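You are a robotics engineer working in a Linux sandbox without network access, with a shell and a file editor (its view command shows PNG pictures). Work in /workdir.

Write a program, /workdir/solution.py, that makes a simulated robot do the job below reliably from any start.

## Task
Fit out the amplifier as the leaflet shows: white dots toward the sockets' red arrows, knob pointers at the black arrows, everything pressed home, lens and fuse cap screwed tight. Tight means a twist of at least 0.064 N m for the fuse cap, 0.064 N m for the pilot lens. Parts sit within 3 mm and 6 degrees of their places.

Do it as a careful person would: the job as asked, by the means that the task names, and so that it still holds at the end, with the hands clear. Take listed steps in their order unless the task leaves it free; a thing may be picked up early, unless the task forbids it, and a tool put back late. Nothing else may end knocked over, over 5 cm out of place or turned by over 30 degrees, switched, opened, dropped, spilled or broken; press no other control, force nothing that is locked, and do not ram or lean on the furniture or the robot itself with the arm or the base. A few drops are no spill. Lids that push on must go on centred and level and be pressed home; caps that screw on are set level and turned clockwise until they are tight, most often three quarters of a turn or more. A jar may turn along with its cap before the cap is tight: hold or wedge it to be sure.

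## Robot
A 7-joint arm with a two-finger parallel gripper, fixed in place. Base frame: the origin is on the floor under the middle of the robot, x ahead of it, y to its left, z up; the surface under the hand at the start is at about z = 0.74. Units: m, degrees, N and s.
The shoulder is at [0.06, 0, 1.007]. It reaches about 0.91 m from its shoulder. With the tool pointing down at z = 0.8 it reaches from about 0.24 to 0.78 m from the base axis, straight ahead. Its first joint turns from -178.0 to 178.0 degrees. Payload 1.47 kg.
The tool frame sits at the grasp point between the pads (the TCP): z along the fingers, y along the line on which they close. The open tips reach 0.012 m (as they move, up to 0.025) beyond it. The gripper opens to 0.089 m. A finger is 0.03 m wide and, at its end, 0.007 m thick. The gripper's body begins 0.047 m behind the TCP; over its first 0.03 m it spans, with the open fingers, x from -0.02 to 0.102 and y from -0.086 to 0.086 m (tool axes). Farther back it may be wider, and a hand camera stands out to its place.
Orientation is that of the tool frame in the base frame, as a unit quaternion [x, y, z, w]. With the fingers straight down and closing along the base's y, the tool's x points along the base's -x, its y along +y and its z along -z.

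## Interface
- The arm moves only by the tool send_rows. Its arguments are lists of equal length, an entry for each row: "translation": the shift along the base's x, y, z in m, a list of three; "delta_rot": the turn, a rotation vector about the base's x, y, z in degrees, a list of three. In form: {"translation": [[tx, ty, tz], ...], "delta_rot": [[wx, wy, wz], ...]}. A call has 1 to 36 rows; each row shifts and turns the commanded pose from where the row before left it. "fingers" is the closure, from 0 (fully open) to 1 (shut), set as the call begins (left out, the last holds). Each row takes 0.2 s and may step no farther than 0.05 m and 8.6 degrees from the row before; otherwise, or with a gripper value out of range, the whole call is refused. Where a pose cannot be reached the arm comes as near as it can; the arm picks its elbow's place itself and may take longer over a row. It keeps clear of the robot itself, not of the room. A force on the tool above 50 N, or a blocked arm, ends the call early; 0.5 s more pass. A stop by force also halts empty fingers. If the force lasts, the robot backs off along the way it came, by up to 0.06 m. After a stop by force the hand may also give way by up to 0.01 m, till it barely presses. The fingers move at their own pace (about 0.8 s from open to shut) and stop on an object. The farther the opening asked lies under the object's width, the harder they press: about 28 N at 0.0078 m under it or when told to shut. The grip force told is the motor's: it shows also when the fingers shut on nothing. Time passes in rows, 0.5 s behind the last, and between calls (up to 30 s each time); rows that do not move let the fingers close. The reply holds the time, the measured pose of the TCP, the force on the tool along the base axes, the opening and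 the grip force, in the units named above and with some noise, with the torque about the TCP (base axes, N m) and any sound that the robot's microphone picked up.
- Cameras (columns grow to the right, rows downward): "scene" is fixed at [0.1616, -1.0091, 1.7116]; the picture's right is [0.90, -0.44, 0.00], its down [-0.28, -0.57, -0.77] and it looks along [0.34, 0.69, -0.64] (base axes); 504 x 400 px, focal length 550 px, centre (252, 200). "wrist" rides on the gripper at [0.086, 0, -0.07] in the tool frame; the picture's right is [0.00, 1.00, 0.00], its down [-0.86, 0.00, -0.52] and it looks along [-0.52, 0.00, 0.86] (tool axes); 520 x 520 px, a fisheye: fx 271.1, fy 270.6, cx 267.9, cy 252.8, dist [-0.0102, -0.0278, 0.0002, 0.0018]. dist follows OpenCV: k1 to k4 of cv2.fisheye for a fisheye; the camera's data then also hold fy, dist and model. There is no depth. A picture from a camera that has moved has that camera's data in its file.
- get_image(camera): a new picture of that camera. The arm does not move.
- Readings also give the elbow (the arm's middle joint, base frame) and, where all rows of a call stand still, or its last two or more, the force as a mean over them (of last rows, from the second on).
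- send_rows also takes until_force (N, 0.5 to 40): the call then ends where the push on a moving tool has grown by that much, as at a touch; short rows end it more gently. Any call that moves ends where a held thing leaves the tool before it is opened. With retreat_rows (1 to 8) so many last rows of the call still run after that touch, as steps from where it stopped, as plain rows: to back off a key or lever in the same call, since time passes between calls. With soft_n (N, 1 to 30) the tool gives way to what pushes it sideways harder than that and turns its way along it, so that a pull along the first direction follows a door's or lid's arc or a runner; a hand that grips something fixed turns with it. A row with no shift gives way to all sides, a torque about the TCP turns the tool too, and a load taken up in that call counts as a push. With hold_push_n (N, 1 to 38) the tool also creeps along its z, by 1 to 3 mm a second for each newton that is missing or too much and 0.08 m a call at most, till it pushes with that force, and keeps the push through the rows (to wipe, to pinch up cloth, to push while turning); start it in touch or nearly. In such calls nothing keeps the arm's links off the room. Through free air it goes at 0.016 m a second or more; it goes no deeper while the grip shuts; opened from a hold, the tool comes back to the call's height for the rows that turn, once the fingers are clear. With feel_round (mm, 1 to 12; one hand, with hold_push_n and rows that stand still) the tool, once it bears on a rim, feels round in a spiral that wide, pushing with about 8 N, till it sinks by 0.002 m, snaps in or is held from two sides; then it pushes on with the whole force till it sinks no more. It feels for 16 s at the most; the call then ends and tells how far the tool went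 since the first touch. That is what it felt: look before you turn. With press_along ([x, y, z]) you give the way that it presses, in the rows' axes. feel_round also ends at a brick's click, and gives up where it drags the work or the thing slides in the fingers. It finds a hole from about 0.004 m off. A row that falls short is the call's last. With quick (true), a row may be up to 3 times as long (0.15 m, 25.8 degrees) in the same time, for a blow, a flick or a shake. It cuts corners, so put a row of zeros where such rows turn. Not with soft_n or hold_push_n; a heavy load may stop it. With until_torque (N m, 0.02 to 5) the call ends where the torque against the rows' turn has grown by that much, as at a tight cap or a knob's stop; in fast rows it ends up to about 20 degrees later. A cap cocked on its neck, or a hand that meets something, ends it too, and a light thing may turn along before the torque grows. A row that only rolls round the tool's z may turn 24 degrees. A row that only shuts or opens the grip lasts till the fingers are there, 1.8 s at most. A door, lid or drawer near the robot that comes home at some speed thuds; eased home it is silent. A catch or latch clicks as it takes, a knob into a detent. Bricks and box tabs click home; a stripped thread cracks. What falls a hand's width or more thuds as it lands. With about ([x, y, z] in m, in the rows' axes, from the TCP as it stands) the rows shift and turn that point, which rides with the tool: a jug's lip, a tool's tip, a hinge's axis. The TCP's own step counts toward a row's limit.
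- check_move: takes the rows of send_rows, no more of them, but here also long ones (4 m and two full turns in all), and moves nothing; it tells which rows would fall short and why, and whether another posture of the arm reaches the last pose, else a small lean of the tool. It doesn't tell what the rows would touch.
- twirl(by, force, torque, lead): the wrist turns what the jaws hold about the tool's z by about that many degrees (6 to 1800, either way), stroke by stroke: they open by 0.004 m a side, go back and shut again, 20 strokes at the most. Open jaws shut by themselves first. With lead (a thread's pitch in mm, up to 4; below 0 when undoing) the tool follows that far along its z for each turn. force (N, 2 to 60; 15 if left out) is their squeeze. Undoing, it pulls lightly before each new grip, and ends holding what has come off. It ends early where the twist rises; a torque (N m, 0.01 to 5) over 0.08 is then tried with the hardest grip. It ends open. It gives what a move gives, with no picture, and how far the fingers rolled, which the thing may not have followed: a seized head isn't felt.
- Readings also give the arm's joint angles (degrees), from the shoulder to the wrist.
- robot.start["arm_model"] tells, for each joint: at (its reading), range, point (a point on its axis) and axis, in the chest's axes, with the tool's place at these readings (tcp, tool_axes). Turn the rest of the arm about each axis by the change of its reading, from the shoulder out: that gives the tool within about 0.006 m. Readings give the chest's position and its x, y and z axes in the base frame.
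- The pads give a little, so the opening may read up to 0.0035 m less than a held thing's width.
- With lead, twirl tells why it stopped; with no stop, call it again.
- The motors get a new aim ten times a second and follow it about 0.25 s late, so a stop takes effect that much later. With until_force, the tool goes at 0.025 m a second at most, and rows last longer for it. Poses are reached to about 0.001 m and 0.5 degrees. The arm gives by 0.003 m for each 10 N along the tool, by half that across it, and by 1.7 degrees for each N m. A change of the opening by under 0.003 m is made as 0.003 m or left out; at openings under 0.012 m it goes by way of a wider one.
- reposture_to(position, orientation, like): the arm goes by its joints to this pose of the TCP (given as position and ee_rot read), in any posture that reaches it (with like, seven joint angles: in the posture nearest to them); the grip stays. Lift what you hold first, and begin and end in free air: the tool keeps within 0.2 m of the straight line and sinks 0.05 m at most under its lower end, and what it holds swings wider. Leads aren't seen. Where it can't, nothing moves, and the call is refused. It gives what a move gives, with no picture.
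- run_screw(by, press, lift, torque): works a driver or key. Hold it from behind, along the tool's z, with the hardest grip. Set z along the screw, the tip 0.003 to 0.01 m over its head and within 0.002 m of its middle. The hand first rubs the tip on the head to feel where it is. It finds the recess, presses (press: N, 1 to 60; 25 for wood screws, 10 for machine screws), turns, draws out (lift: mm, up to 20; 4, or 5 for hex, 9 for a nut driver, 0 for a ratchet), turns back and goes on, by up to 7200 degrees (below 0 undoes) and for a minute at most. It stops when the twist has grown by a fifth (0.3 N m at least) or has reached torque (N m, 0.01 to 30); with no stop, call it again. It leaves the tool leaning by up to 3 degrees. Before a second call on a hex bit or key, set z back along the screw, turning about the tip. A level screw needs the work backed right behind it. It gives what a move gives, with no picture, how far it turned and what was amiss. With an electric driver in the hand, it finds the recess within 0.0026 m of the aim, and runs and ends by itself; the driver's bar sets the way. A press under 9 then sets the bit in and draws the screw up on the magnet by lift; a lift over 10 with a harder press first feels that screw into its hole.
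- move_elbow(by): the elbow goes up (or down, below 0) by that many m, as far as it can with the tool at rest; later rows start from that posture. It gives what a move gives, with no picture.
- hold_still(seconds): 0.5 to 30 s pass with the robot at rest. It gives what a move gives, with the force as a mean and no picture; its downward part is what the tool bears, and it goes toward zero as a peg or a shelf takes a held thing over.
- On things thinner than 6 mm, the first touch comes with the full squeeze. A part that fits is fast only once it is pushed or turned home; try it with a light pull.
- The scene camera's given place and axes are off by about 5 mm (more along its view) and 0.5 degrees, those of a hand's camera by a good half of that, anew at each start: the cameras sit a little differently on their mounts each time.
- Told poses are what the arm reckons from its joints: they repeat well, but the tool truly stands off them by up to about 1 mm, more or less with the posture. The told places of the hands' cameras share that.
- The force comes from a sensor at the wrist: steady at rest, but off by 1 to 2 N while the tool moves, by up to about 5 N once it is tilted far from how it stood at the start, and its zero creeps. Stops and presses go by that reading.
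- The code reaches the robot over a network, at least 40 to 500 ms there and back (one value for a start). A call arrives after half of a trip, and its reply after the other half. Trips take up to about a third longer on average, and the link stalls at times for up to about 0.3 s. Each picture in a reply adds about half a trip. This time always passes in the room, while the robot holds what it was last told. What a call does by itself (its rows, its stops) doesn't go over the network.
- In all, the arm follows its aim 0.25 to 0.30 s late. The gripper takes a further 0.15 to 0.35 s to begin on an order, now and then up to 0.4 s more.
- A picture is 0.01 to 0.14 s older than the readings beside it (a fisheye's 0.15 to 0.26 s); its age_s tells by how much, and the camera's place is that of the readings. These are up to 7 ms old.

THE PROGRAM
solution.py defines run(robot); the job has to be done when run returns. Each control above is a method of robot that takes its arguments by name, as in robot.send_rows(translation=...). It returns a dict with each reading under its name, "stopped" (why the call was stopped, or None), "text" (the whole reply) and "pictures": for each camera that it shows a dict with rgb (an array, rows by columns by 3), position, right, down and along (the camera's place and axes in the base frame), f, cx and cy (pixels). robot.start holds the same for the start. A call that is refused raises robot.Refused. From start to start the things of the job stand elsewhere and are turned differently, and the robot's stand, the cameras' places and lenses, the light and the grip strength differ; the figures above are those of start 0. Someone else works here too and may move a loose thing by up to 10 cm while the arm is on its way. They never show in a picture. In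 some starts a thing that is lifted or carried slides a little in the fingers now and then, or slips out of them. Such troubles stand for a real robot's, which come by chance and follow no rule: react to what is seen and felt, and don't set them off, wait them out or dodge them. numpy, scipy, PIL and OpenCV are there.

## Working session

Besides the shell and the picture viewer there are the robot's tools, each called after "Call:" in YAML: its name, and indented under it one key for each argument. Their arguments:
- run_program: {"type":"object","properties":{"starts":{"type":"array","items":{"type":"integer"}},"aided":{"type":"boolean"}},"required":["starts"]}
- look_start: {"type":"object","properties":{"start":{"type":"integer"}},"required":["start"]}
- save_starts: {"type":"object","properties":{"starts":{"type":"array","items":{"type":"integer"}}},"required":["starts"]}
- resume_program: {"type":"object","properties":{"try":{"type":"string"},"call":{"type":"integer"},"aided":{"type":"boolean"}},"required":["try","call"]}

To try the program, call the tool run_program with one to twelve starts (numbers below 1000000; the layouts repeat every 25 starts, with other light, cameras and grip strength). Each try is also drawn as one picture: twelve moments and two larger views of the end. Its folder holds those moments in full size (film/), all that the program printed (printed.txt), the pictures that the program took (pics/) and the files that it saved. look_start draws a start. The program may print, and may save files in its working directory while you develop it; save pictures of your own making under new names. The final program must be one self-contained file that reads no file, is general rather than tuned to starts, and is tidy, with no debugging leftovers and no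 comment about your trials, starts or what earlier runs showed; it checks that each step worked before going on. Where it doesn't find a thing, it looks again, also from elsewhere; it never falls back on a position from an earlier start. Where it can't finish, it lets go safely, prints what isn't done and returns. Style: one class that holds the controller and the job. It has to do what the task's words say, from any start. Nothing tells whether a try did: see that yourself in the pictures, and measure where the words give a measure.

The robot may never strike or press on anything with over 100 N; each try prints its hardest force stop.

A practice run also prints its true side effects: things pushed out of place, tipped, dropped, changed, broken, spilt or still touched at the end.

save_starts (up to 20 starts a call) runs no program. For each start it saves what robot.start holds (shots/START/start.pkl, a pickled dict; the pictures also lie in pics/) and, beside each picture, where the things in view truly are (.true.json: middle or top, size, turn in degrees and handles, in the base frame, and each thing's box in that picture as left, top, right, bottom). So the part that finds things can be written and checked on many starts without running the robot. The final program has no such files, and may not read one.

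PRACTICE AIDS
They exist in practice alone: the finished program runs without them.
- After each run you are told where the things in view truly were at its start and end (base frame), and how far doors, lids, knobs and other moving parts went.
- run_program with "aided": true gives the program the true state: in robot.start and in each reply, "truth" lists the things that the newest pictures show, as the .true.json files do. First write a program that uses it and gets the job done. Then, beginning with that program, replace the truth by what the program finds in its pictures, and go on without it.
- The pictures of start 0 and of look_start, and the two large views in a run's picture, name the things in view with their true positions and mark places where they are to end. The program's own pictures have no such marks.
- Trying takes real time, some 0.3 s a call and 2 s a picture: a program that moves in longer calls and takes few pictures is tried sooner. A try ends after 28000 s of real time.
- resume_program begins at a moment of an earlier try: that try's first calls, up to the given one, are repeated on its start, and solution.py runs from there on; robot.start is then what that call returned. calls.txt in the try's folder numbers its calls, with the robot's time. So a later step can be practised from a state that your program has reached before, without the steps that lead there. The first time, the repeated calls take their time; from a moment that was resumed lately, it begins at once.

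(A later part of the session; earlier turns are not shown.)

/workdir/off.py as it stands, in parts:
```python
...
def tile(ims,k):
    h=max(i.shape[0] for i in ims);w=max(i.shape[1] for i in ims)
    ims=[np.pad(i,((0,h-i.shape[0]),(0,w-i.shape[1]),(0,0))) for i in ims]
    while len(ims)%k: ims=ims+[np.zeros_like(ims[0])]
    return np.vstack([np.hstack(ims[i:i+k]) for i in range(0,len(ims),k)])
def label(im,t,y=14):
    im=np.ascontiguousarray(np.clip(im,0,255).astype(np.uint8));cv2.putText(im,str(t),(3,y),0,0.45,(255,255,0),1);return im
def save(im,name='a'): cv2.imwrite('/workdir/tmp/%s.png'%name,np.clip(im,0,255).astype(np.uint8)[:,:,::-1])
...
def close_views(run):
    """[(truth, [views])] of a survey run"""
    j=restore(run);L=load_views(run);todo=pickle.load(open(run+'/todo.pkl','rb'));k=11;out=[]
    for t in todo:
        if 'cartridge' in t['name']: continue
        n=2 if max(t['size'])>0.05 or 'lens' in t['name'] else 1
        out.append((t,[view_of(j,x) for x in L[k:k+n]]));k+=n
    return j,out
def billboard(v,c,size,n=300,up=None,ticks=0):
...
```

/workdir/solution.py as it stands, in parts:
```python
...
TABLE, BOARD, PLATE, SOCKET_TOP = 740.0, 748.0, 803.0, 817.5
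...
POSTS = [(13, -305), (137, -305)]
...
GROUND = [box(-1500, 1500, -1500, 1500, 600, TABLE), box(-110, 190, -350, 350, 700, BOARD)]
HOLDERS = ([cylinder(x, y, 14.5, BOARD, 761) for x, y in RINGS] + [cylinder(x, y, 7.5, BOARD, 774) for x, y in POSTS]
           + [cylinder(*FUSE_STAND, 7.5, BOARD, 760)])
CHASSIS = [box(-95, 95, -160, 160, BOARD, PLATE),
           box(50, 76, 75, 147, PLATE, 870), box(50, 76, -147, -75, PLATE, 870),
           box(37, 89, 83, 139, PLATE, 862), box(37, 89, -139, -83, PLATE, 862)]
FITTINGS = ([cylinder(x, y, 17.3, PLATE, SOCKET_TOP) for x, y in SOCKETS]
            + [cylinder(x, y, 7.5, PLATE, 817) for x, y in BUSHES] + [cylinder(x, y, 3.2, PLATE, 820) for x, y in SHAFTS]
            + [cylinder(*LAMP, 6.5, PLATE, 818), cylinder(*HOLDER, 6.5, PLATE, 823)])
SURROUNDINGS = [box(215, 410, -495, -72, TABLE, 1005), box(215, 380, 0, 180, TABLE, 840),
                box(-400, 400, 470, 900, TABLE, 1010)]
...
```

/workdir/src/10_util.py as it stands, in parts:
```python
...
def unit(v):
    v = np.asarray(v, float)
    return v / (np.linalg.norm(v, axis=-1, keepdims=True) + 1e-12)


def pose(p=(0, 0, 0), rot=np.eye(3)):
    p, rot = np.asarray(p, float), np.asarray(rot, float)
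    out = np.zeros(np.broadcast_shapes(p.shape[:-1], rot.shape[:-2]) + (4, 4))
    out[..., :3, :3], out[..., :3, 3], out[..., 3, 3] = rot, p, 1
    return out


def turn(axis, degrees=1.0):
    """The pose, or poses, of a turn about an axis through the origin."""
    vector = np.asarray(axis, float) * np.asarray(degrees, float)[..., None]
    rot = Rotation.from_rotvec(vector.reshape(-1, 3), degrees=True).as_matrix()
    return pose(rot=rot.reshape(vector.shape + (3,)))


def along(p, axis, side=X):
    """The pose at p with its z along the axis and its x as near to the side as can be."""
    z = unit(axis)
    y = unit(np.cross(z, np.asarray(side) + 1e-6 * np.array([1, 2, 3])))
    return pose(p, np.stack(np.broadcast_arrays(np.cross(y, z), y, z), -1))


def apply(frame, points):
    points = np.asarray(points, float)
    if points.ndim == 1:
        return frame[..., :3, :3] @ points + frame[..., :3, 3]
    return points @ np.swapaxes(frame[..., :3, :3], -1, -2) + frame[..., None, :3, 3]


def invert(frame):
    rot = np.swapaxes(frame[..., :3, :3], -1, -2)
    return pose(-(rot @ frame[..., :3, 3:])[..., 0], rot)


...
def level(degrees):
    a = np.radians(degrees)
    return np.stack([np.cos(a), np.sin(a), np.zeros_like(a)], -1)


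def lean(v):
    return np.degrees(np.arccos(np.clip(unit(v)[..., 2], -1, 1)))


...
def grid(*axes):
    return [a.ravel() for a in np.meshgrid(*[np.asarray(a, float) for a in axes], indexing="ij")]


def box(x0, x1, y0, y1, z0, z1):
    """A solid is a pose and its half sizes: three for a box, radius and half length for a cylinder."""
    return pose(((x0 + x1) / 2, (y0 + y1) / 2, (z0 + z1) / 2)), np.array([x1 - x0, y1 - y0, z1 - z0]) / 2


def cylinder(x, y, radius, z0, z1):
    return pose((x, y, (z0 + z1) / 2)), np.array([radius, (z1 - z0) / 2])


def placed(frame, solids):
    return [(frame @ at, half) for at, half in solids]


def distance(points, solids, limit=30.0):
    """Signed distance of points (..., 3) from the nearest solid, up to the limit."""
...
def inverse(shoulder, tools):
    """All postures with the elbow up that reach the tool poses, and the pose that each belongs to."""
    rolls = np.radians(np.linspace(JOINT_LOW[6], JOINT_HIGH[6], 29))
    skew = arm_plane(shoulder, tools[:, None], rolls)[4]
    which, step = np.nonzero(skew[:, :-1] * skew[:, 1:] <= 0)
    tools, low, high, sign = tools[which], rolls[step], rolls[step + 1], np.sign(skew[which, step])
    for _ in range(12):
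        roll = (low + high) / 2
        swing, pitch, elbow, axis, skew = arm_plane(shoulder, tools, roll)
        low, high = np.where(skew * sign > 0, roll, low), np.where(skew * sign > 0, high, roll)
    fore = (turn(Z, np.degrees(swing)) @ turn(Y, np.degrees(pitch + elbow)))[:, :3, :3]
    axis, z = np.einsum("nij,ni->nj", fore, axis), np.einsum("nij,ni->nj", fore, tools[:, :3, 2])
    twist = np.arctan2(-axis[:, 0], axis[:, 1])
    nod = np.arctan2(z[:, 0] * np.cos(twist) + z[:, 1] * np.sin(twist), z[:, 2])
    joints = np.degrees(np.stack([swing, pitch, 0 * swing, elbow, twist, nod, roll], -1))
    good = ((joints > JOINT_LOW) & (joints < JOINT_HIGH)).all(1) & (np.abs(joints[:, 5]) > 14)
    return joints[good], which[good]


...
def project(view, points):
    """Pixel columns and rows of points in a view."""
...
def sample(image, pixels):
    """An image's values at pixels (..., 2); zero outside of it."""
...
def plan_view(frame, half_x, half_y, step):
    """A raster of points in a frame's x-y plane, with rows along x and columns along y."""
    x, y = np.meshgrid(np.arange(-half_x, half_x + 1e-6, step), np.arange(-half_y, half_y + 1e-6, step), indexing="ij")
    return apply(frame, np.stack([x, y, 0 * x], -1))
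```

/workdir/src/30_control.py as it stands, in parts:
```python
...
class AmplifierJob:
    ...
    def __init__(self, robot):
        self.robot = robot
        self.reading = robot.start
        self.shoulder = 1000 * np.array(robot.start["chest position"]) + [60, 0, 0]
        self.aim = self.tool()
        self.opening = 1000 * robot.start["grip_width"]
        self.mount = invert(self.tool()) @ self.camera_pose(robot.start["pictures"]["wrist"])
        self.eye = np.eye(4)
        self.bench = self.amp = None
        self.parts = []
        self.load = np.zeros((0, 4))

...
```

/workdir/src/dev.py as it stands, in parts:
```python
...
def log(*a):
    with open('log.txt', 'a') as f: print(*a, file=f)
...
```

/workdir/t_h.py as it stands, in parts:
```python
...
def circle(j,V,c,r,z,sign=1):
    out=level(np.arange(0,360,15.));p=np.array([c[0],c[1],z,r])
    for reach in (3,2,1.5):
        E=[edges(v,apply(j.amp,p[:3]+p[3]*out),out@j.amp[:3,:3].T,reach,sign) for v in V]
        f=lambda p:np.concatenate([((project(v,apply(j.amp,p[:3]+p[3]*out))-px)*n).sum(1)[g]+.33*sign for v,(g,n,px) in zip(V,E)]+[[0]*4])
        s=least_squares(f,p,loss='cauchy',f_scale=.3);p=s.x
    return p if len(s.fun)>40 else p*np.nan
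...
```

View /workdir/tmp/a.png

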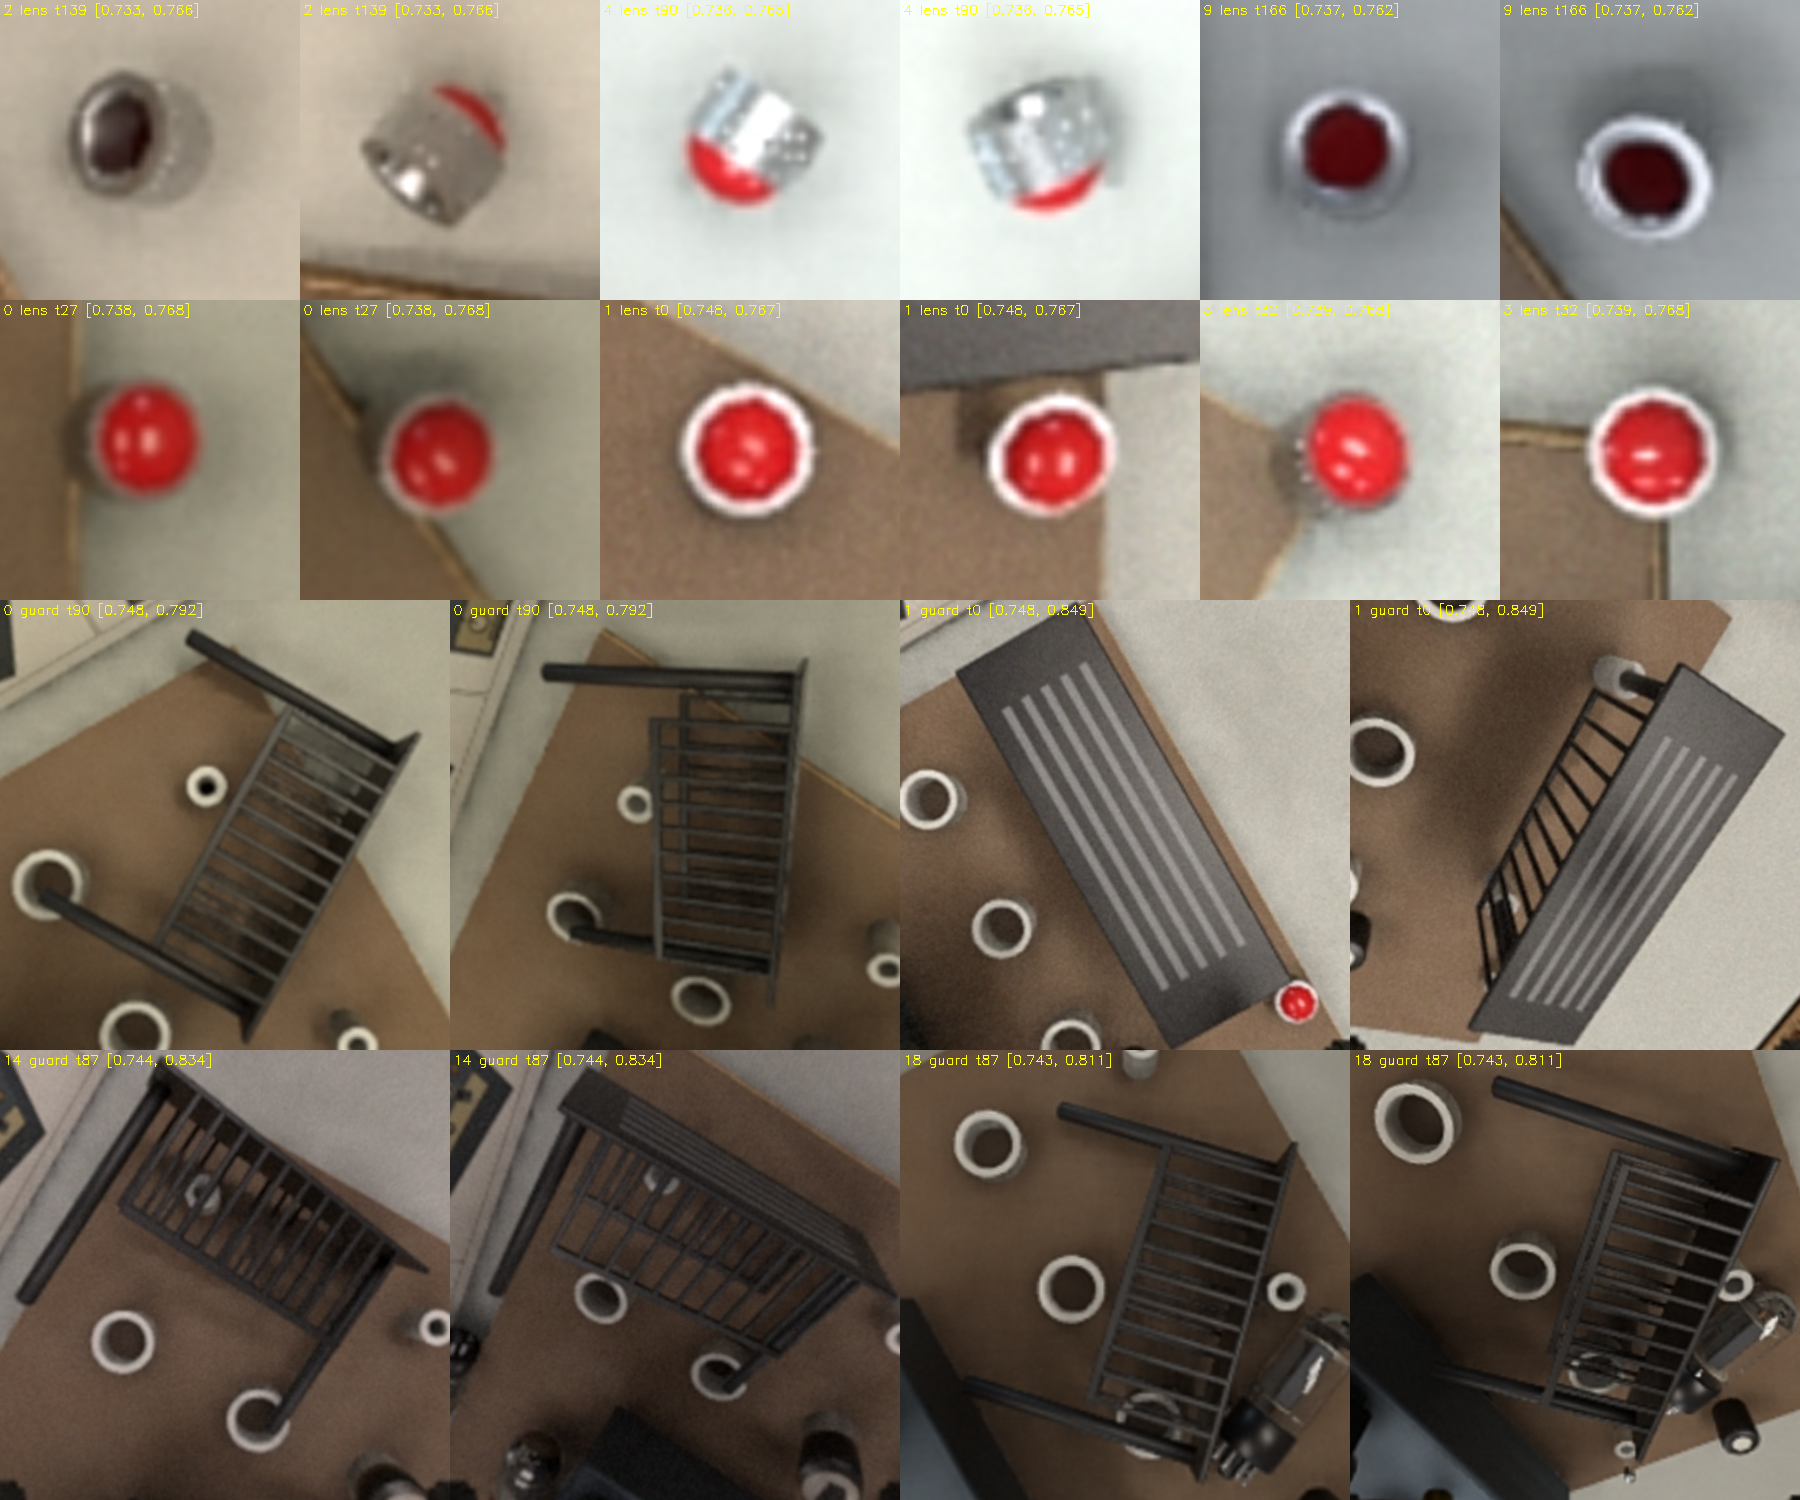

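```bash
cd /workdir; cat > src/22_parts.py <<'E'

# Colours as seen against a neutral table: mean and spread of log brightness, log red/green and log blue/green.
COLOURS = {
    "table": [(-0.05, 0.00, 0.00, 0.15, 0.025, 0.04), (-0.50, 0.02, -0.03, 0.30, 0.035, 0.05)],
    "board": [(-0.68, 0.17, -0.14, 0.18, 0.030, 0.04), (-1.20, 0.19, -0.17, 0.35, 0.045, 0.06)],
    "plate": [(-0.65, -0.10, 0.11, 0.30, 0.04, 0.05), (-1.50, -0.06, 0.06, 0.40, 0.08, 0.09)],
    "gold": [(0.05, 0.05, -0.20, 0.25, 0.04, 0.10)],
    "white": [(0.05, 0.00, 0.00, 0.20, 0.03, 0.05), (-0.70, 0.05, -0.06, 0.35, 0.04, 0.06)],
    "red": [(-0.85, 1.20, 0.00, 0.35, 0.35, 0.10)],
    "rust": [(-1.00, 0.50, -0.30, 0.35, 0.13, 0.11)],
    "blue": [(-0.95, -0.60, 0.42, 0.50, 0.25, 0.14)],
    "black": [(-1.55, 0.03, -0.02, 0.40, 0.05, 0.06)],
    "grey": [(-1.05, 0.02, 0.00, 0.40, 0.05, 0.06)],
    "metal": [(-0.10, 0.00, 0.03, 0.35, 0.04, 0.05)],
    "cream": [(0.05, 0.04, -0.13, 0.15, 0.025, 0.04), (-0.45, 0.09, -0.22, 0.25, 0.04, 0.06)],
}
MATERIALS = ["red", "rust", "blue", "black", "grey", "metal", "cream", "white", "any"]
LABEL = box(-108, -93, 238, 344, BOARD, BOARD + 0.3)


def round_kind(name, count, key, bands, outline):
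    """A part that is round about its axis.

    A band (z0, r0, z1, r1, material) is a strip of its coloured surface, listed from the foot's middle outward
    and up; the outline's corners (z, r) give its silhouette and, as cylinders, the room that it takes.
    """
    height, radius = outline[-1][0], max(r for _, r in outline)
    pitch, spots, edges = radius / 3.6, [], []
    for z0, r0, z1, r1, material in bands:
        length = np.hypot(z1 - z0, r1 - r0)
        rows = max(1, round(length / pitch))
        for t in (np.arange(rows) + 0.5) / rows:
            z, r = z0 + t * (z1 - z0), r0 + t * (r1 - r0)
            count_round = 2 * max(2, round(np.pi * r / pitch))
            for out in level((np.arange(count_round) + 0.5) * 360 / count_round):
                normal = ((z1 - z0) * out - (r1 - r0) * Z) / length
                if out[0] > 0 or r0 != r1:
                    area = 2 * np.pi * r * length / rows / count_round
                    spots.append((*(r * out + z * Z), *normal, area, MATERIALS.index(material)))
    for (z0, r0), (z1, r1) in zip(outline, outline[1:]):
        length = np.hypot(z1 - z0, r1 - r0)
        if z1 - z0 > 0.9 * length > 0 and r0 > 10:
            rows = max(1, round(length / 6))
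            edges += [(0, side * (r0 + t * (r1 - r0)), z0 + t * (z1 - z0), 0, side * (r1 - r0) / length, 1,
                       1, 0, 0, 1, 0, 0, length / rows) for t in (np.arange(rows) + 0.5) / rows for side in (-1, 1)]
    for z0, r0, z1, r1, _ in bands:
        if r0 == r1 > 10:
            edges += [(*(r0 * out + z * Z), *np.cross(Z, out), *out, 0, 0, end, np.pi * r0 / 8)
                      for z, end in ((z0, -1), (z1, 1)) for out in level(np.arange(11.0, 360, 22.5))]
    solids = [cylinder(0, 0, max(r0, r1), z0, z1) for (z0, r0), (z1, r1) in zip(outline, outline[1:]) if z1 > z0]
    stations = [(z0 + t * (z1 - z0), r0 + t * (r1 - r0)) for (z0, r0), (z1, r1) in zip(outline, outline[1:])
                if z1 > z0 for t in np.linspace(0, 1, 2 + int((z1 - z0) / 14))]
    skin = np.array([r * out + z * Z for z, r in stations for out in level(np.arange(0.0, 360, 45))])
    return SimpleNamespace(name=name, count=count, key=key, round=True, height=height, radius=radius, outline=outline,
                           spots=np.array(spots), edges=np.array(edges), solids=solids, skin=skin)


def valve_kind(name, count, colour, base_top, glass, anode):
    top, dome = glass[-1][0], glass[-2]
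    bands = [(1, 8, 11, 8, "any"), (12, 9, 12, 15.5, colour), (12, 15.5, base_top, 15.5, colour),
             (anode[0], anode[2], anode[1], anode[2], "grey"), (dome[0], dome[1] - 1, top - 3, 9, "grey"),
             (top - 3, 9, top, 0, "grey")]
    return round_kind(name, count, colour, bands, [(0, 10), (12, 10), (12, 15.5), (base_top, 15.5)] + glass)


def guard_kind():
    def rod(a, b, width, material="black"):
        length = np.linalg.norm(np.subtract(b, a))
        rows = round(length / 9)
        return [(*(a + t * np.subtract(b, a)), 0, 0, 0, width * length / rows, MATERIALS.index(material))
                for t in (np.arange(rows) + 0.5) / rows]

    spots, edges = [], []
    for side in (-1, 1):
        for dx, dy in ((2.6, 0), (-2.6, 0), (0, 2.6), (0, -2.6)):
            spots += rod((62 * side + dx, dy, 0), (62 * side + dx, dy, 99), 4)
        spots += rod((-48, 21 * side, 55), (48, 21 * side, 55), 4) + rod((-67, 21 * side, 100), (67, 21 * side, 100), 4)
        for x in np.linspace(-47, 47, 11):
            spots += rod((x, 21 * side, 56), (x, 21 * side, 99), 1.5)
        edges += [(x, 22 * side, 101, 1, 0, 0, 0, 0, 1, 0, side, 0, 8) for x in range(-64, 65, 8)]
        edges += [(68 * side, y, 101, 0, 1, 0, 0, 0, 1, side, 0, 0, 6) for y in range(-18, 19, 6)]
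    spots += [(x, y, 101, 0, 0, 1, 100, MATERIALS.index("grey")) for x in range(-63, 64, 9) for y in (-17, -6, 6, 17)]
    solids = [cylinder(x, 0, 3.8, 0, 99) for x in (-62, 62)] + [box(-68, 68, -22, 22, 98, 101), box(-49, 49, -22, 22, 53, 99)]
    skin = [(x, 0, z) for x in (-62, 62) for z in range(0, 99, 11)] + [
        (x, y, z) for y in (-22, 22) for z, end in ((54, 49), (69, 49), (85, 49), (101, 68)) for x in np.linspace(-end, end, 9)]
    return SimpleNamespace(name="guard", count=1, key="black", round=False, height=101, radius=70,
                           spots=np.array(spots), edges=np.array(edges), solids=solids, skin=np.array(skin, float))


GUARD = guard_kind()
RECTIFIER = valve_kind("rectifier", 1, "rust", 33, [(33, 14.5), (66, 19), (88, 15), (99, 6)], (42, 80, 8))
PREAMP = valve_kind("preamp valve", 2, "red", 31, [(31, 14), (60, 14), (70, 6)], (38, 57, 6))
POWER = valve_kind("power valve", 2, "black", 33, [(33, 14.8), (79, 14.8), (90, 6)], (41, 76, 7))
CAPACITOR = round_kind("capacitor", 1, "blue", [
    (1, 8, 11, 8, "any"), (12, 9, 12, 15.5, "black"), (12, 15.5, 22, 15.5, "black"), (22, 16.4, 80, 16.4, "blue"),
    (80, 16.4, 80, 13, "blue"), (80, 13, 80, 0, "metal")], [(0, 10), (12, 10), (12, 15.5), (22, 15.5), (22, 16.4), (80, 16.4)])
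SHIELD = round_kind("shield", 2, "metal", [
    (0, 0, 0, 18, "grey"), (0, 19.5, 77, 19.5, "metal"), (78, 19, 78, 5, "metal"), (78, 4, 78, 0, "black")], [(0, 19.5), (78, 19.5)])
KNOB = round_kind("knob", 3, "cream", [
    (0, 0, 0, 11.6, "cream"), (0, 11.6, 17, 11.6, "cream"), (17, 11.6, 17, 0, "cream")], [(0, 11.6), (17, 11.6)])
CAP = round_kind("fuse cap", 1, "black", [
    (0, 0, 0, 10.4, "black"), (0, 10.4, 23, 10.4, "black"), (24, 10.4, 24, 5.5, "black"), (24, 5, 24, 0, "white")],
    [(0, 10.4), (24, 10.4)])
LENS = round_kind("lens", 1, "red", [
    (0, 0, 0, 7, "red"), (0, 7.5, 0, 10.4, "metal"), (0, 10.4, 13, 10.4, "metal"), (13, 10.4, 13, 8.6, "metal"),
    (13, 8.6, 17, 6, "red"), (17, 6, 19, 0, "red")], [(0, 10.4), (13, 10.4), (13, 8.6), (17, 6), (19, 2)])
KINDS = [GUARD, CAPACITOR, PREAMP, RECTIFIER, SHIELD, KNOB, POWER, CAP, LENS]

E
cat >> src/10_util.py <<'E'

def pixel_rays(view, step):
    """The directions in which every step-th pixel of a view looks."""
    rows, columns = np.mgrid[:view.rgb.shape[0]:step, :view.rgb.shape[1]:step] + (step - 1) / 2
    x, y = (columns - view.cx) / view.fx, (rows - view.cy) / view.fy
    r = np.hypot(x, y) + 1e-9
    t = np.arctan(r) if view.dist is None else r
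    for _ in range(0 if view.dist is None else 5):
        t = r / (1 + np.polyval([*view.dist[::-1], 0], t * t))
    return np.stack([x / r * np.sin(t), y / r * np.sin(t), np.cos(t)], -1) @ view.pose[:3, :3].T


def cast(origin, rays, solids):
    """How far each ray goes till it meets a solid, and which one that is."""
    flat = rays.reshape(-1, 3).astype(np.float32)
    depth, which = np.full(len(flat), 5000, np.float32), np.full(len(flat), -1)
    for index, (at, half) in enumerate(solids):
        offset, size = at[:3, 3] - origin, np.linalg.norm(half)
        span = np.linalg.norm(offset)
        near = np.flatnonzero(flat @ offset >= (np.sqrt(span ** 2 - size ** 2) if span > size else -span))
        o, d = -offset @ at[:3, :3], flat[near] @ at[:3, :3] + 1e-9
        axes = slice(0, 3) if len(half) == 3 else slice(2, 3)
        walls = [(side * half[3 - len(o[axes]):][:3] - o[axes]) / d[:, axes] if len(half) == 3
                 else (side * half[1] - o[axes]) / d[:, axes] for side in (-1, 1)]
        enter, leave = np.minimum(*walls).max(1), np.maximum(*walls).min(1)
        if len(half) == 2:
            a, b = (d[:, :2] ** 2).sum(1), d[:, :2] @ o[:2]
            root = np.sqrt(np.maximum(b * b - a * (o[:2] @ o[:2] - half[0] ** 2), 0))
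            enter, leave = np.maximum(enter, (-b - root) / a), np.minimum(leave, (root - b) / a)
        hit = (enter < leave) & (enter > 0) & (enter < depth[near])
        depth[near[hit]], which[near[hit]] = enter[hit], index
    return depth.reshape(rays.shape[:-1]), which.reshape(rays.shape[:-1])

E
python3 - <<'E'
s=open('/workdir/src/10_util.py').read()
s=s.replace('''        axes = slice(0, 3) if len(half) == 3 else slice(2, 3)
        walls = [(side * half[3 - len(o[axes]):][:3] - o[axes]) / d[:, axes] if len(half) == 3
                 else (side * half[1] - o[axes]) / d[:, axes] for side in (-1, 1)]
''','''        faces = 3 if len(half) == 3 else 1
        walls = [(side * half[-faces:] - o[-faces:]) / d[:, -faces:] for side in (-1, 1)]
''')
open('/workdir/src/10_util.py','w').write(s)
E
cat > src/50_see.py <<'E'
    # ------------------------------------------------------------------------------ finding parts

    def read(self, view):
        """Adds to a view how much each pixel speaks for each material, its edges, and how far it sees freely."""
        if hasattr(view, "votes"):
            return view
        groups = [(placed(self.bench, [box(*TABLE_TOP, 700, TABLE)]), ["table"]), (placed(self.bench, GROUND[1:]), ["board"]),
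                  (placed(self.bench, HOLDERS), ["white", "board"]), (placed(self.bench, [LABEL]), ["white", "cream", "grey"]),
                  (placed(self.amp, CHASSIS[:1]), ["plate", "gold", "black"]), (placed(self.amp, CHASSIS[1:]), ["black", "grey"]),
                  (placed(self.amp, FITTINGS), ["white", "black", "gold"]), (placed(self.bench, SURROUNDINGS), [])]
        view.rays = pixel_rays(view, 2)
        depth, which = cast(view.pose[:3, 3], view.rays, [solid for solids, _ in groups for solid in solids])
        size = view.rgb.shape[1::-1]
        group = np.repeat([*range(len(groups)), len(groups) - 1], [len(solids) for solids, _ in groups] + [1])[which]
        group = cv2.resize(group.astype(np.uint8), size, interpolation=cv2.INTER_NEAREST)
        view.depth = cv2.resize(depth, size, interpolation=cv2.INTER_NEAREST) * view.mask
        view.free = view.depth.copy()

        smooth = cv2.GaussianBlur(view.rgb, (0, 0), 0.6)
        ground = (group < 2) & (view.mask > 0) & (view.depth < 600 + 1500 * (view.dist is None))
        tints = np.log(smooth[ground][::7] + 1) - np.array([(0, 0, 0), (-0.50, -0.68, -0.83)])[group[ground][::7]]
        if len(tints) > 100:
            self.white = np.exp(np.median(tints, 0) - np.median(tints) + np.percentile(tints.mean(1), 60))
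        logs = np.log(smooth / np.float32(self.white) + 0.04)
        view.colour = colour = cv2.transform(logs, np.float32([[1 / 3, 1 / 3, 1 / 3], [1, -1, 0], [0, -1, 1]]))
        likely = {name: sum(np.exp(-0.5 * cv2.transform(((colour - mode[:3]) / mode[3:]) ** 2, np.ones((1, 3), np.float32)))
                            / mode[3:].prod() for mode in np.float32(modes)) / len(modes) for name, modes in COLOURS.items()}
        behind = np.zeros(group.shape, np.float32)
        for index, (_, names) in enumerate(groups[:-1]):
            near = cv2.dilate((group == index).astype(np.uint8), np.ones((5, 5)))
            behind = np.maximum(behind, near * np.max([likely[name] for name in names], 0))
        likely["any"] = 4.0
        votes = np.array([likely[name] / (likely[name] + behind + 2 * (name != "any")) - 0.3 for name in MATERIALS])
        votes[:3] += (group == len(groups) - 1) * -np.minimum(votes[:3], 0)
        votes[3:] *= group != len(groups) - 1
        view.votes = np.float32(votes)

        contrast = colour * np.float32([1, 2.5, 2.5])
        dx, dy = (cv2.Sobel(contrast, cv2.CV_32F, *order, scale=0.125) for order in ((1, 0), (0, 1)))
        view.slopes = np.dstack([(dx * dx).sum(2), 2 * (dx * dy).sum(2), (dy * dy).sum(2)])
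        return view

    def hide(self, views, parts):
        """Keeps the pixels that show these parts from counting for another."""
        solids = [solid for part in parts if part.at is not None for solid in placed(part.at, part.kind.solids)]
        for view in views:
            covered = cast(view.pose[:3, 3], self.read(view).rays, solids)[1] >= 0
            view.free = view.depth * cv2.resize(np.uint8(~covered), view.depth.shape[::-1], interpolation=cv2.INTER_NEAREST)

    @staticmethod
    def evidence(kind, poses, view):
        """How much a view speaks for each pose of a part, and how much it could at best."""
        eye = view.pose[:3, 3]
        middle = apply(poses, kind.height / 2 * Z)
        if kind.round:
            poses = along(poses[:, :3, 3], poses[:, :3, 2], eye - middle)
        sight = unit(np.einsum("nij,ni->nj", poses[:, :3, :3], eye - middle))

        def locate(points):
            world = apply(poses, points).astype(np.float32)
            pixels = project(view, world)
            return pixels, sample(view.free, pixels) > np.linalg.norm(world - eye, axis=-1) - 8

        spots, edges = kind.spots, kind.edges
        pixels, seen = locate(spots[:, :3])
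        weight = seen * spots[:, 6] * np.where(spots[:, 3:6].any(1), np.maximum(sight @ spots[:, 3:6].T, 0), 1)
        pixels[..., 1] += spots[:, 7] * view.votes.shape[1]
        score = (weight * sample(view.votes.reshape(-1, view.votes.shape[2]), pixels)).sum(1)

        pixels, seen = locate(edges[:, :3])
        tangent = project(view, apply(poses, edges[:, :3] + edges[:, 3:6])) - pixels
        facing = np.clip(5 * np.maximum(sight @ edges[:, 6:9].T, sight @ edges[:, 9:12].T), 0, 1)
        length = 3 * seen * facing * edges[:, 12] * np.sqrt(np.maximum(1 - (sight @ edges[:, 3:6].T) ** 2, 0))
        tx, ty = np.moveaxis(unit(tangent), -1, 0)
        slopes = sample(view.slopes, pixels)
        across = np.sqrt(np.maximum(slopes[..., 0] * ty * ty - slopes[..., 1] * tx * ty + slopes[..., 2] * tx * tx, 0))
        score += (length * (across / (across + 0.08) - 0.25)).sum(1)
        return score, 0.7 * weight.sum(1) + 0.5 * length.sum(1)

    def rate(self, kind, poses, views, support):
        """The evidence for poses of a part, less a forfeit where it would float or sink into its support."""
        score = sum(self.evidence(kind, poses, view)[0] for view in views) / len(views)
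        if support:
            resting = along(poses[:, :3, 3], poses[:, :3, 2], -Z) if kind.round else poses
            gaps = distance(apply(resting, kind.skin), support, 5.0)
            upper = kind.skin[:, 2] > kind.height / 2
            low, high = gaps[:, ~upper].min(1), gaps[:, upper].min(1)
            forfeit = 6 * np.maximum(-gaps.min(1) - 0.7, 0) + 2 * np.abs(np.minimum(low, high)) + 0.5 * np.abs(np.maximum(low, high))
            score -= forfeit * kind.spots[:, 6].sum() / 400
        return score

    def refine(self, kind, at, views, support, spread, rounds=12):
        """Improves a pose by random search; the spread is that of shifts along and turns about its own axes."""
        rng, half = np.random.default_rng(0), pose(kind.height / 2 * Z)
        mean, root, best = np.zeros(6), np.diag(np.asarray(spread, float)), (-np.inf, at)
        for _ in range(rounds):
            noise = rng.standard_normal((24, 6))
            steps = mean + np.vstack([noise, -noise, np.zeros(6)]) @ root.T
            poses = at @ half @ pose(steps[:, :3]) @ turn(steps[:, 3:]) @ invert(half)
            scores = self.rate(kind, poses, views, support)
            order = np.argsort(-scores)[:10]
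            if scores[order[0]] > best[0]:
                best = scores[order[0]], poses[order[0]]
            offsets = steps[order] - mean
            values, vectors = np.linalg.eigh(0.3 * root @ root.T + 0.06 * offsets.T @ offsets)
            mean, root = steps[order].mean(0), vectors * np.sqrt(np.maximum(values, 0))
        return best

    def support(self):
        return placed(self.bench, GROUND + HOLDERS) + placed(self.amp, CHASSIS)

    def ground(self, points):
        """The height of the table, the board or the chassis under points."""
        kit, amp = apply(invert(self.bench), points), apply(invert(self.amp), points)
        on_board = (np.abs(kit[..., 0] - 40) < 150) & (np.abs(kit[..., 1]) < 350)
        on_amp = (np.abs(amp[..., 0]) < 95) & (np.abs(amp[..., 1]) < 160)
        return self.bench[2, 3] + np.select([on_amp, on_board], [PLATE, BOARD], TABLE)

    def guesses(self, kind, spot):
        """Rough poses of a part whose key colour shows at a spot."""
        floor = np.array([spot[0], spot[1], self.ground(spot)])
        if kind is GUARD:
            yaw, x, z = grid(np.arange(0, 360, 10), (-24, -12, 0, 12, 24), (66, 78, 90))
            return pose(floor + 25 * Z) @ turn(Z, yaw) @ turn(X, 90) @ pose(np.stack([-x, 0 * x, -z], -1))
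        coloured = kind.spots[:, 7] == MATERIALS.index(kind.key)
        key = np.average(kind.spots[coloured, 2], weights=kind.spots[coloured, 6])
        yaw, tilt = grid(np.arange(0, 360, 12), (90,) if kind.height > 40 else (30, 90, 135, 165))
        lying = pose(floor + kind.radius * Z) @ turn(Z, yaw) @ turn(Y, tilt) @ pose(-(key if kind.height > 40 else kind.height / 2) * Z)
        x, y = grid((-6, 0, 6), (-6, 0, 6))
        return np.concatenate([lying, pose(floor + np.stack([x, y, 0 * x], -1))])

    def spots(self, kind, views, centre, reach):
        """Places within reach of the centre where the views show a part's key colour."""
        step = 3
        points = plan_view(pose(centre) @ pose(rot=self.bench[:3, :3]), reach[0], reach[1], step)
        points[..., 2] = self.ground(points) + min(1.3 * kind.radius, 28)
        total, weights, found = 0, 0.05, []
        for view in views:
            pixels, away = project(view, points), view.pose[:3, 3] - points
            span = np.linalg.norm(away, axis=-1)
            weight = (sample(view.free, pixels) > span - 8) * (away[..., 2] / span) ** 6 * (300 / span) ** 2
            votes = view.votes[[MATERIALS.index(kind.key), -1]]
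            total, weights = total + weight[..., None] * sample(np.dstack(votes), pixels), weights + weight
        for strength in cv2.split(cv2.GaussianBlur(total / weights[..., None], (0, 0), min(kind.radius, 40) / 2.2 / step)):
            peaks = (strength == cv2.dilate(strength, np.ones((7, 7)))) & (strength > -0.2) & (weights > 0.1)
            found.append(points[peaks][np.argsort(-strength[peaks])])
        return np.vstack([found[0][:6 + 3 * kind.count], found[1][:8 * (kind.height < 40)]])

    def detect(self, kind, views, centre, reach, start=()):
        """The best pose for a part of this kind within reach of the centre, and how well the views bear it out."""
        support, rough = self.support(), []
        posts = [self.bench @ pose((75, POSTS[0][1], BOARD))] if kind is GUARD else []
        for poses in [self.guesses(kind, spot) for spot in self.spots(kind, views, centre, reach)] + [at[None] for at in posts + [*start]]:
            near = self.nearest(views, apply(poses[0], kind.height / 2 * Z))
            scores = self.rate(kind, poses, near, None)
            standing = lean(poses[:, :3, 2]) < 5
            rough += [(scores[some].max(), poses[some][scores[some].argmax()], near) for some in (standing, ~standing) if some.any()]
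        rough.sort(key=lambda guess: -guess[0])
        best = 0.0, None, None
        for _, at, near in rough[:6]:
            spread = np.array([4, 4, 4, 8, 8, 8 * (not kind.round)])
            score, at = self.refine(kind, at, near, support, spread, 8)
            if score > best[0]:
                best = score, at, near
        _, at, near = best
        if at is None:
            return None, 0.0
        at = self.refine(kind, at, near, support, [1.5, 1.5, 1.5, 4, 4, 4 * (not kind.round)])[1]
        return at, self.quality(kind, at, near)

    def quality(self, kind, at, views):
        score, possible = np.sum([self.evidence(kind, at[None], view) for view in views], 0)[:, 0]
        return score / (possible + 0.05 * kind.spots[:, 6].sum())

    @staticmethod
    def nearest(views, point):
        """The views that show a point best."""
        def merit(view):
            away = view.pose[:3, 3] - point
            span = np.linalg.norm(away)
            ring = point + 20 * level(np.arange(0.0, 360, 60)) + 10 * Z
            return (sample(view.depth, project(view, ring)) > span - 45).mean() * away[2] / span ** 2
        ranked = sorted(views, key=merit, reverse=True)
        return [view for view in ranked[:3] if merit(view) >= 0.25 * merit(ranked[0])]

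E
sed -i 's/        self.parts = \[\]/        self.parts = []\n        self.white = np.full(3, 180.0)/' src/30_control.py
cat > t_det.py <<'E'
from off import *
NAMES={'plug-in capacitor':CAPACITOR,'rectifier valve':RECTIFIER,'preamp valve':PREAMP,'power valve':POWER,'valve shield':SHIELD,'valve guard':GUARD,'fuse cap':CAP,'pilot lens':LENS,'pointer knob':KNOB}
def centre(k,at): return apply(at,k.height/2*Z)
def draw(v,k,at,size=None,n=200):
    c=centre(k,at);size=size or (1.5*k.height+20 if k.round else 190)
    im=billboard(v,c,size,n);f=along(c,unit(v.pose[:3,3]-c),v.pose[:3,1])
    a=along(at[:3,3],at[:3,2],v.pose[:3,3]-c) if k.round else at
    P=apply(a,k.edges[:,:3] if k.round else k.spots[:-60,:3]);e=apply(invert(f),v.pose[:3,3]);L=apply(invert(f),P);L=e+(L-e)*(e[2]/(e[2]-L[:,2]))[:,None]
    for p in L: cv2.circle(im,(int(round((n-1)*(.5+p[1]/size))),int(round((n-1)*(.5+p[0]/size)))),0,(0,255,0),-1)
    p=apply(invert(f),at[:3,3]);cv2.circle(im,(int((n-1)*(.5+p[1]/size)),int((n-1)*(.5+p[0]/size))),2,(255,0,255),-1)
    return im
if __name__=='__main__':
    ims=[];out={}
    for s in sys.argv[1].split(','):
        j,C=close_views(f'runs/012_start{s}')
        for i,(t,V) in enumerate(C):
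            k=NAMES[t['name']];c=1000*np.array(t['centre'])
            if len(sys.argv)>2 and k.name[:3] not in sys.argv[2]: continue
            t0=time.time();[j.read(v) for v in V];t1=time.time()
            at,q=j.detect(k,V,c,(45,45) if k.height>40 else (15,15))
            if at is None: print(s,k.name,'none');continue
            e=centre(k,at)-c-[0,0,j.amp[2,3]];tl=lean(at[:3,2]);out[(s,i)]=at
            if np.linalg.norm(e)>4 or abs(tl-t['tilt'])>5 or q<.35: print(s,k.name,e,'tilt %.0f/%d q%.2f'%(tl,t['tilt'],q),'%.1f %.1f'%(t1-t0,time.time()-t1))
            ims.append(label(draw(V[0],k,at,n=180),'%s %.1f t%.0f/%d q%.2f'%(s,np.linalg.norm(e),tl,t['tilt'],q)))
    save(tile(ims[:70],10));pickle.dump(out,open('tmp/fits_%s.pkl'%sys.argv[1][0],'wb'))
E
time python3 t_det.py 0,2,14
```

```text
0 lens [ 1.5  0.9 -1. ] tilt 16/27 q0.52 0.2 0.1
0 guard [ 3.   2.7 -0.1] tilt 88/90 q0.67 0.2 0.2
0 capacitor [  9.1 -16.4  -0.6] tilt 90/90 q0.51 0.2 0.1
0 knob [0.2 2.1 2.7] tilt 168/0 q0.84 0.1 0.1
0 knob [0.2 2.4 2.6] tilt 169/0 q0.85 0.1 0.1
0 preamp valve [-3.6  1.6 -1.3] tilt 82/90 q0.67 0.2 0.1
0 knob [0.1 2.1 2.6] tilt 169/0 q0.84 0.1 0.1
0 preamp valve [0.4 4.1 0.3] tilt 93/93 q0.80 0.3 0.1
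0 shield [ -1.7 -19.8   1.6] tilt 91/101 q0.46 0.2 0.3
2 lens [3.6 1.9 4. ] tilt 43/139 q0.16 0.2 0.1
2 guard [-0.9 -6.6  1.2] tilt 7/0 q0.63 0.2 0.2
2 knob [ 0.1 -0.2  2.6] tilt 168/0 q0.83 0.1 0.1
2 knob [ 0.8 -0.3  2.4] tilt 169/0 q0.74 0.1 0.1
2 knob [ 1.2 -0.5 -0.2] tilt 24/32 q0.61 0.1 0.1
14 preamp valve [-3.2  2.7  1.4] tilt 87/93 q0.65 0.2 0.1
14 shield [12.1 -7.7 17.1] tilt 35/100 q0.31 0.2 0.2
14 knob [-0.1  0.1  2.7] tilt 168/0 q0.84 0.1 0.1
14 knob [ 0.  -0.1  2.7] tilt 168/0 q0.84 0.1 0.1
14 knob [-0.1  0.1  2.6] tilt 11/0 q0.85 0.1 0.1
14 guard [-4.5 -2.9 -9.1] tilt 80/87 q0.57 0.2 0.2
14 lens [-0.9 -0.6  2.6] tilt 16/0 q0.61 0.2 0.1
real	0m15.713s
user	0m15.242s
sys	0m0.591s
```

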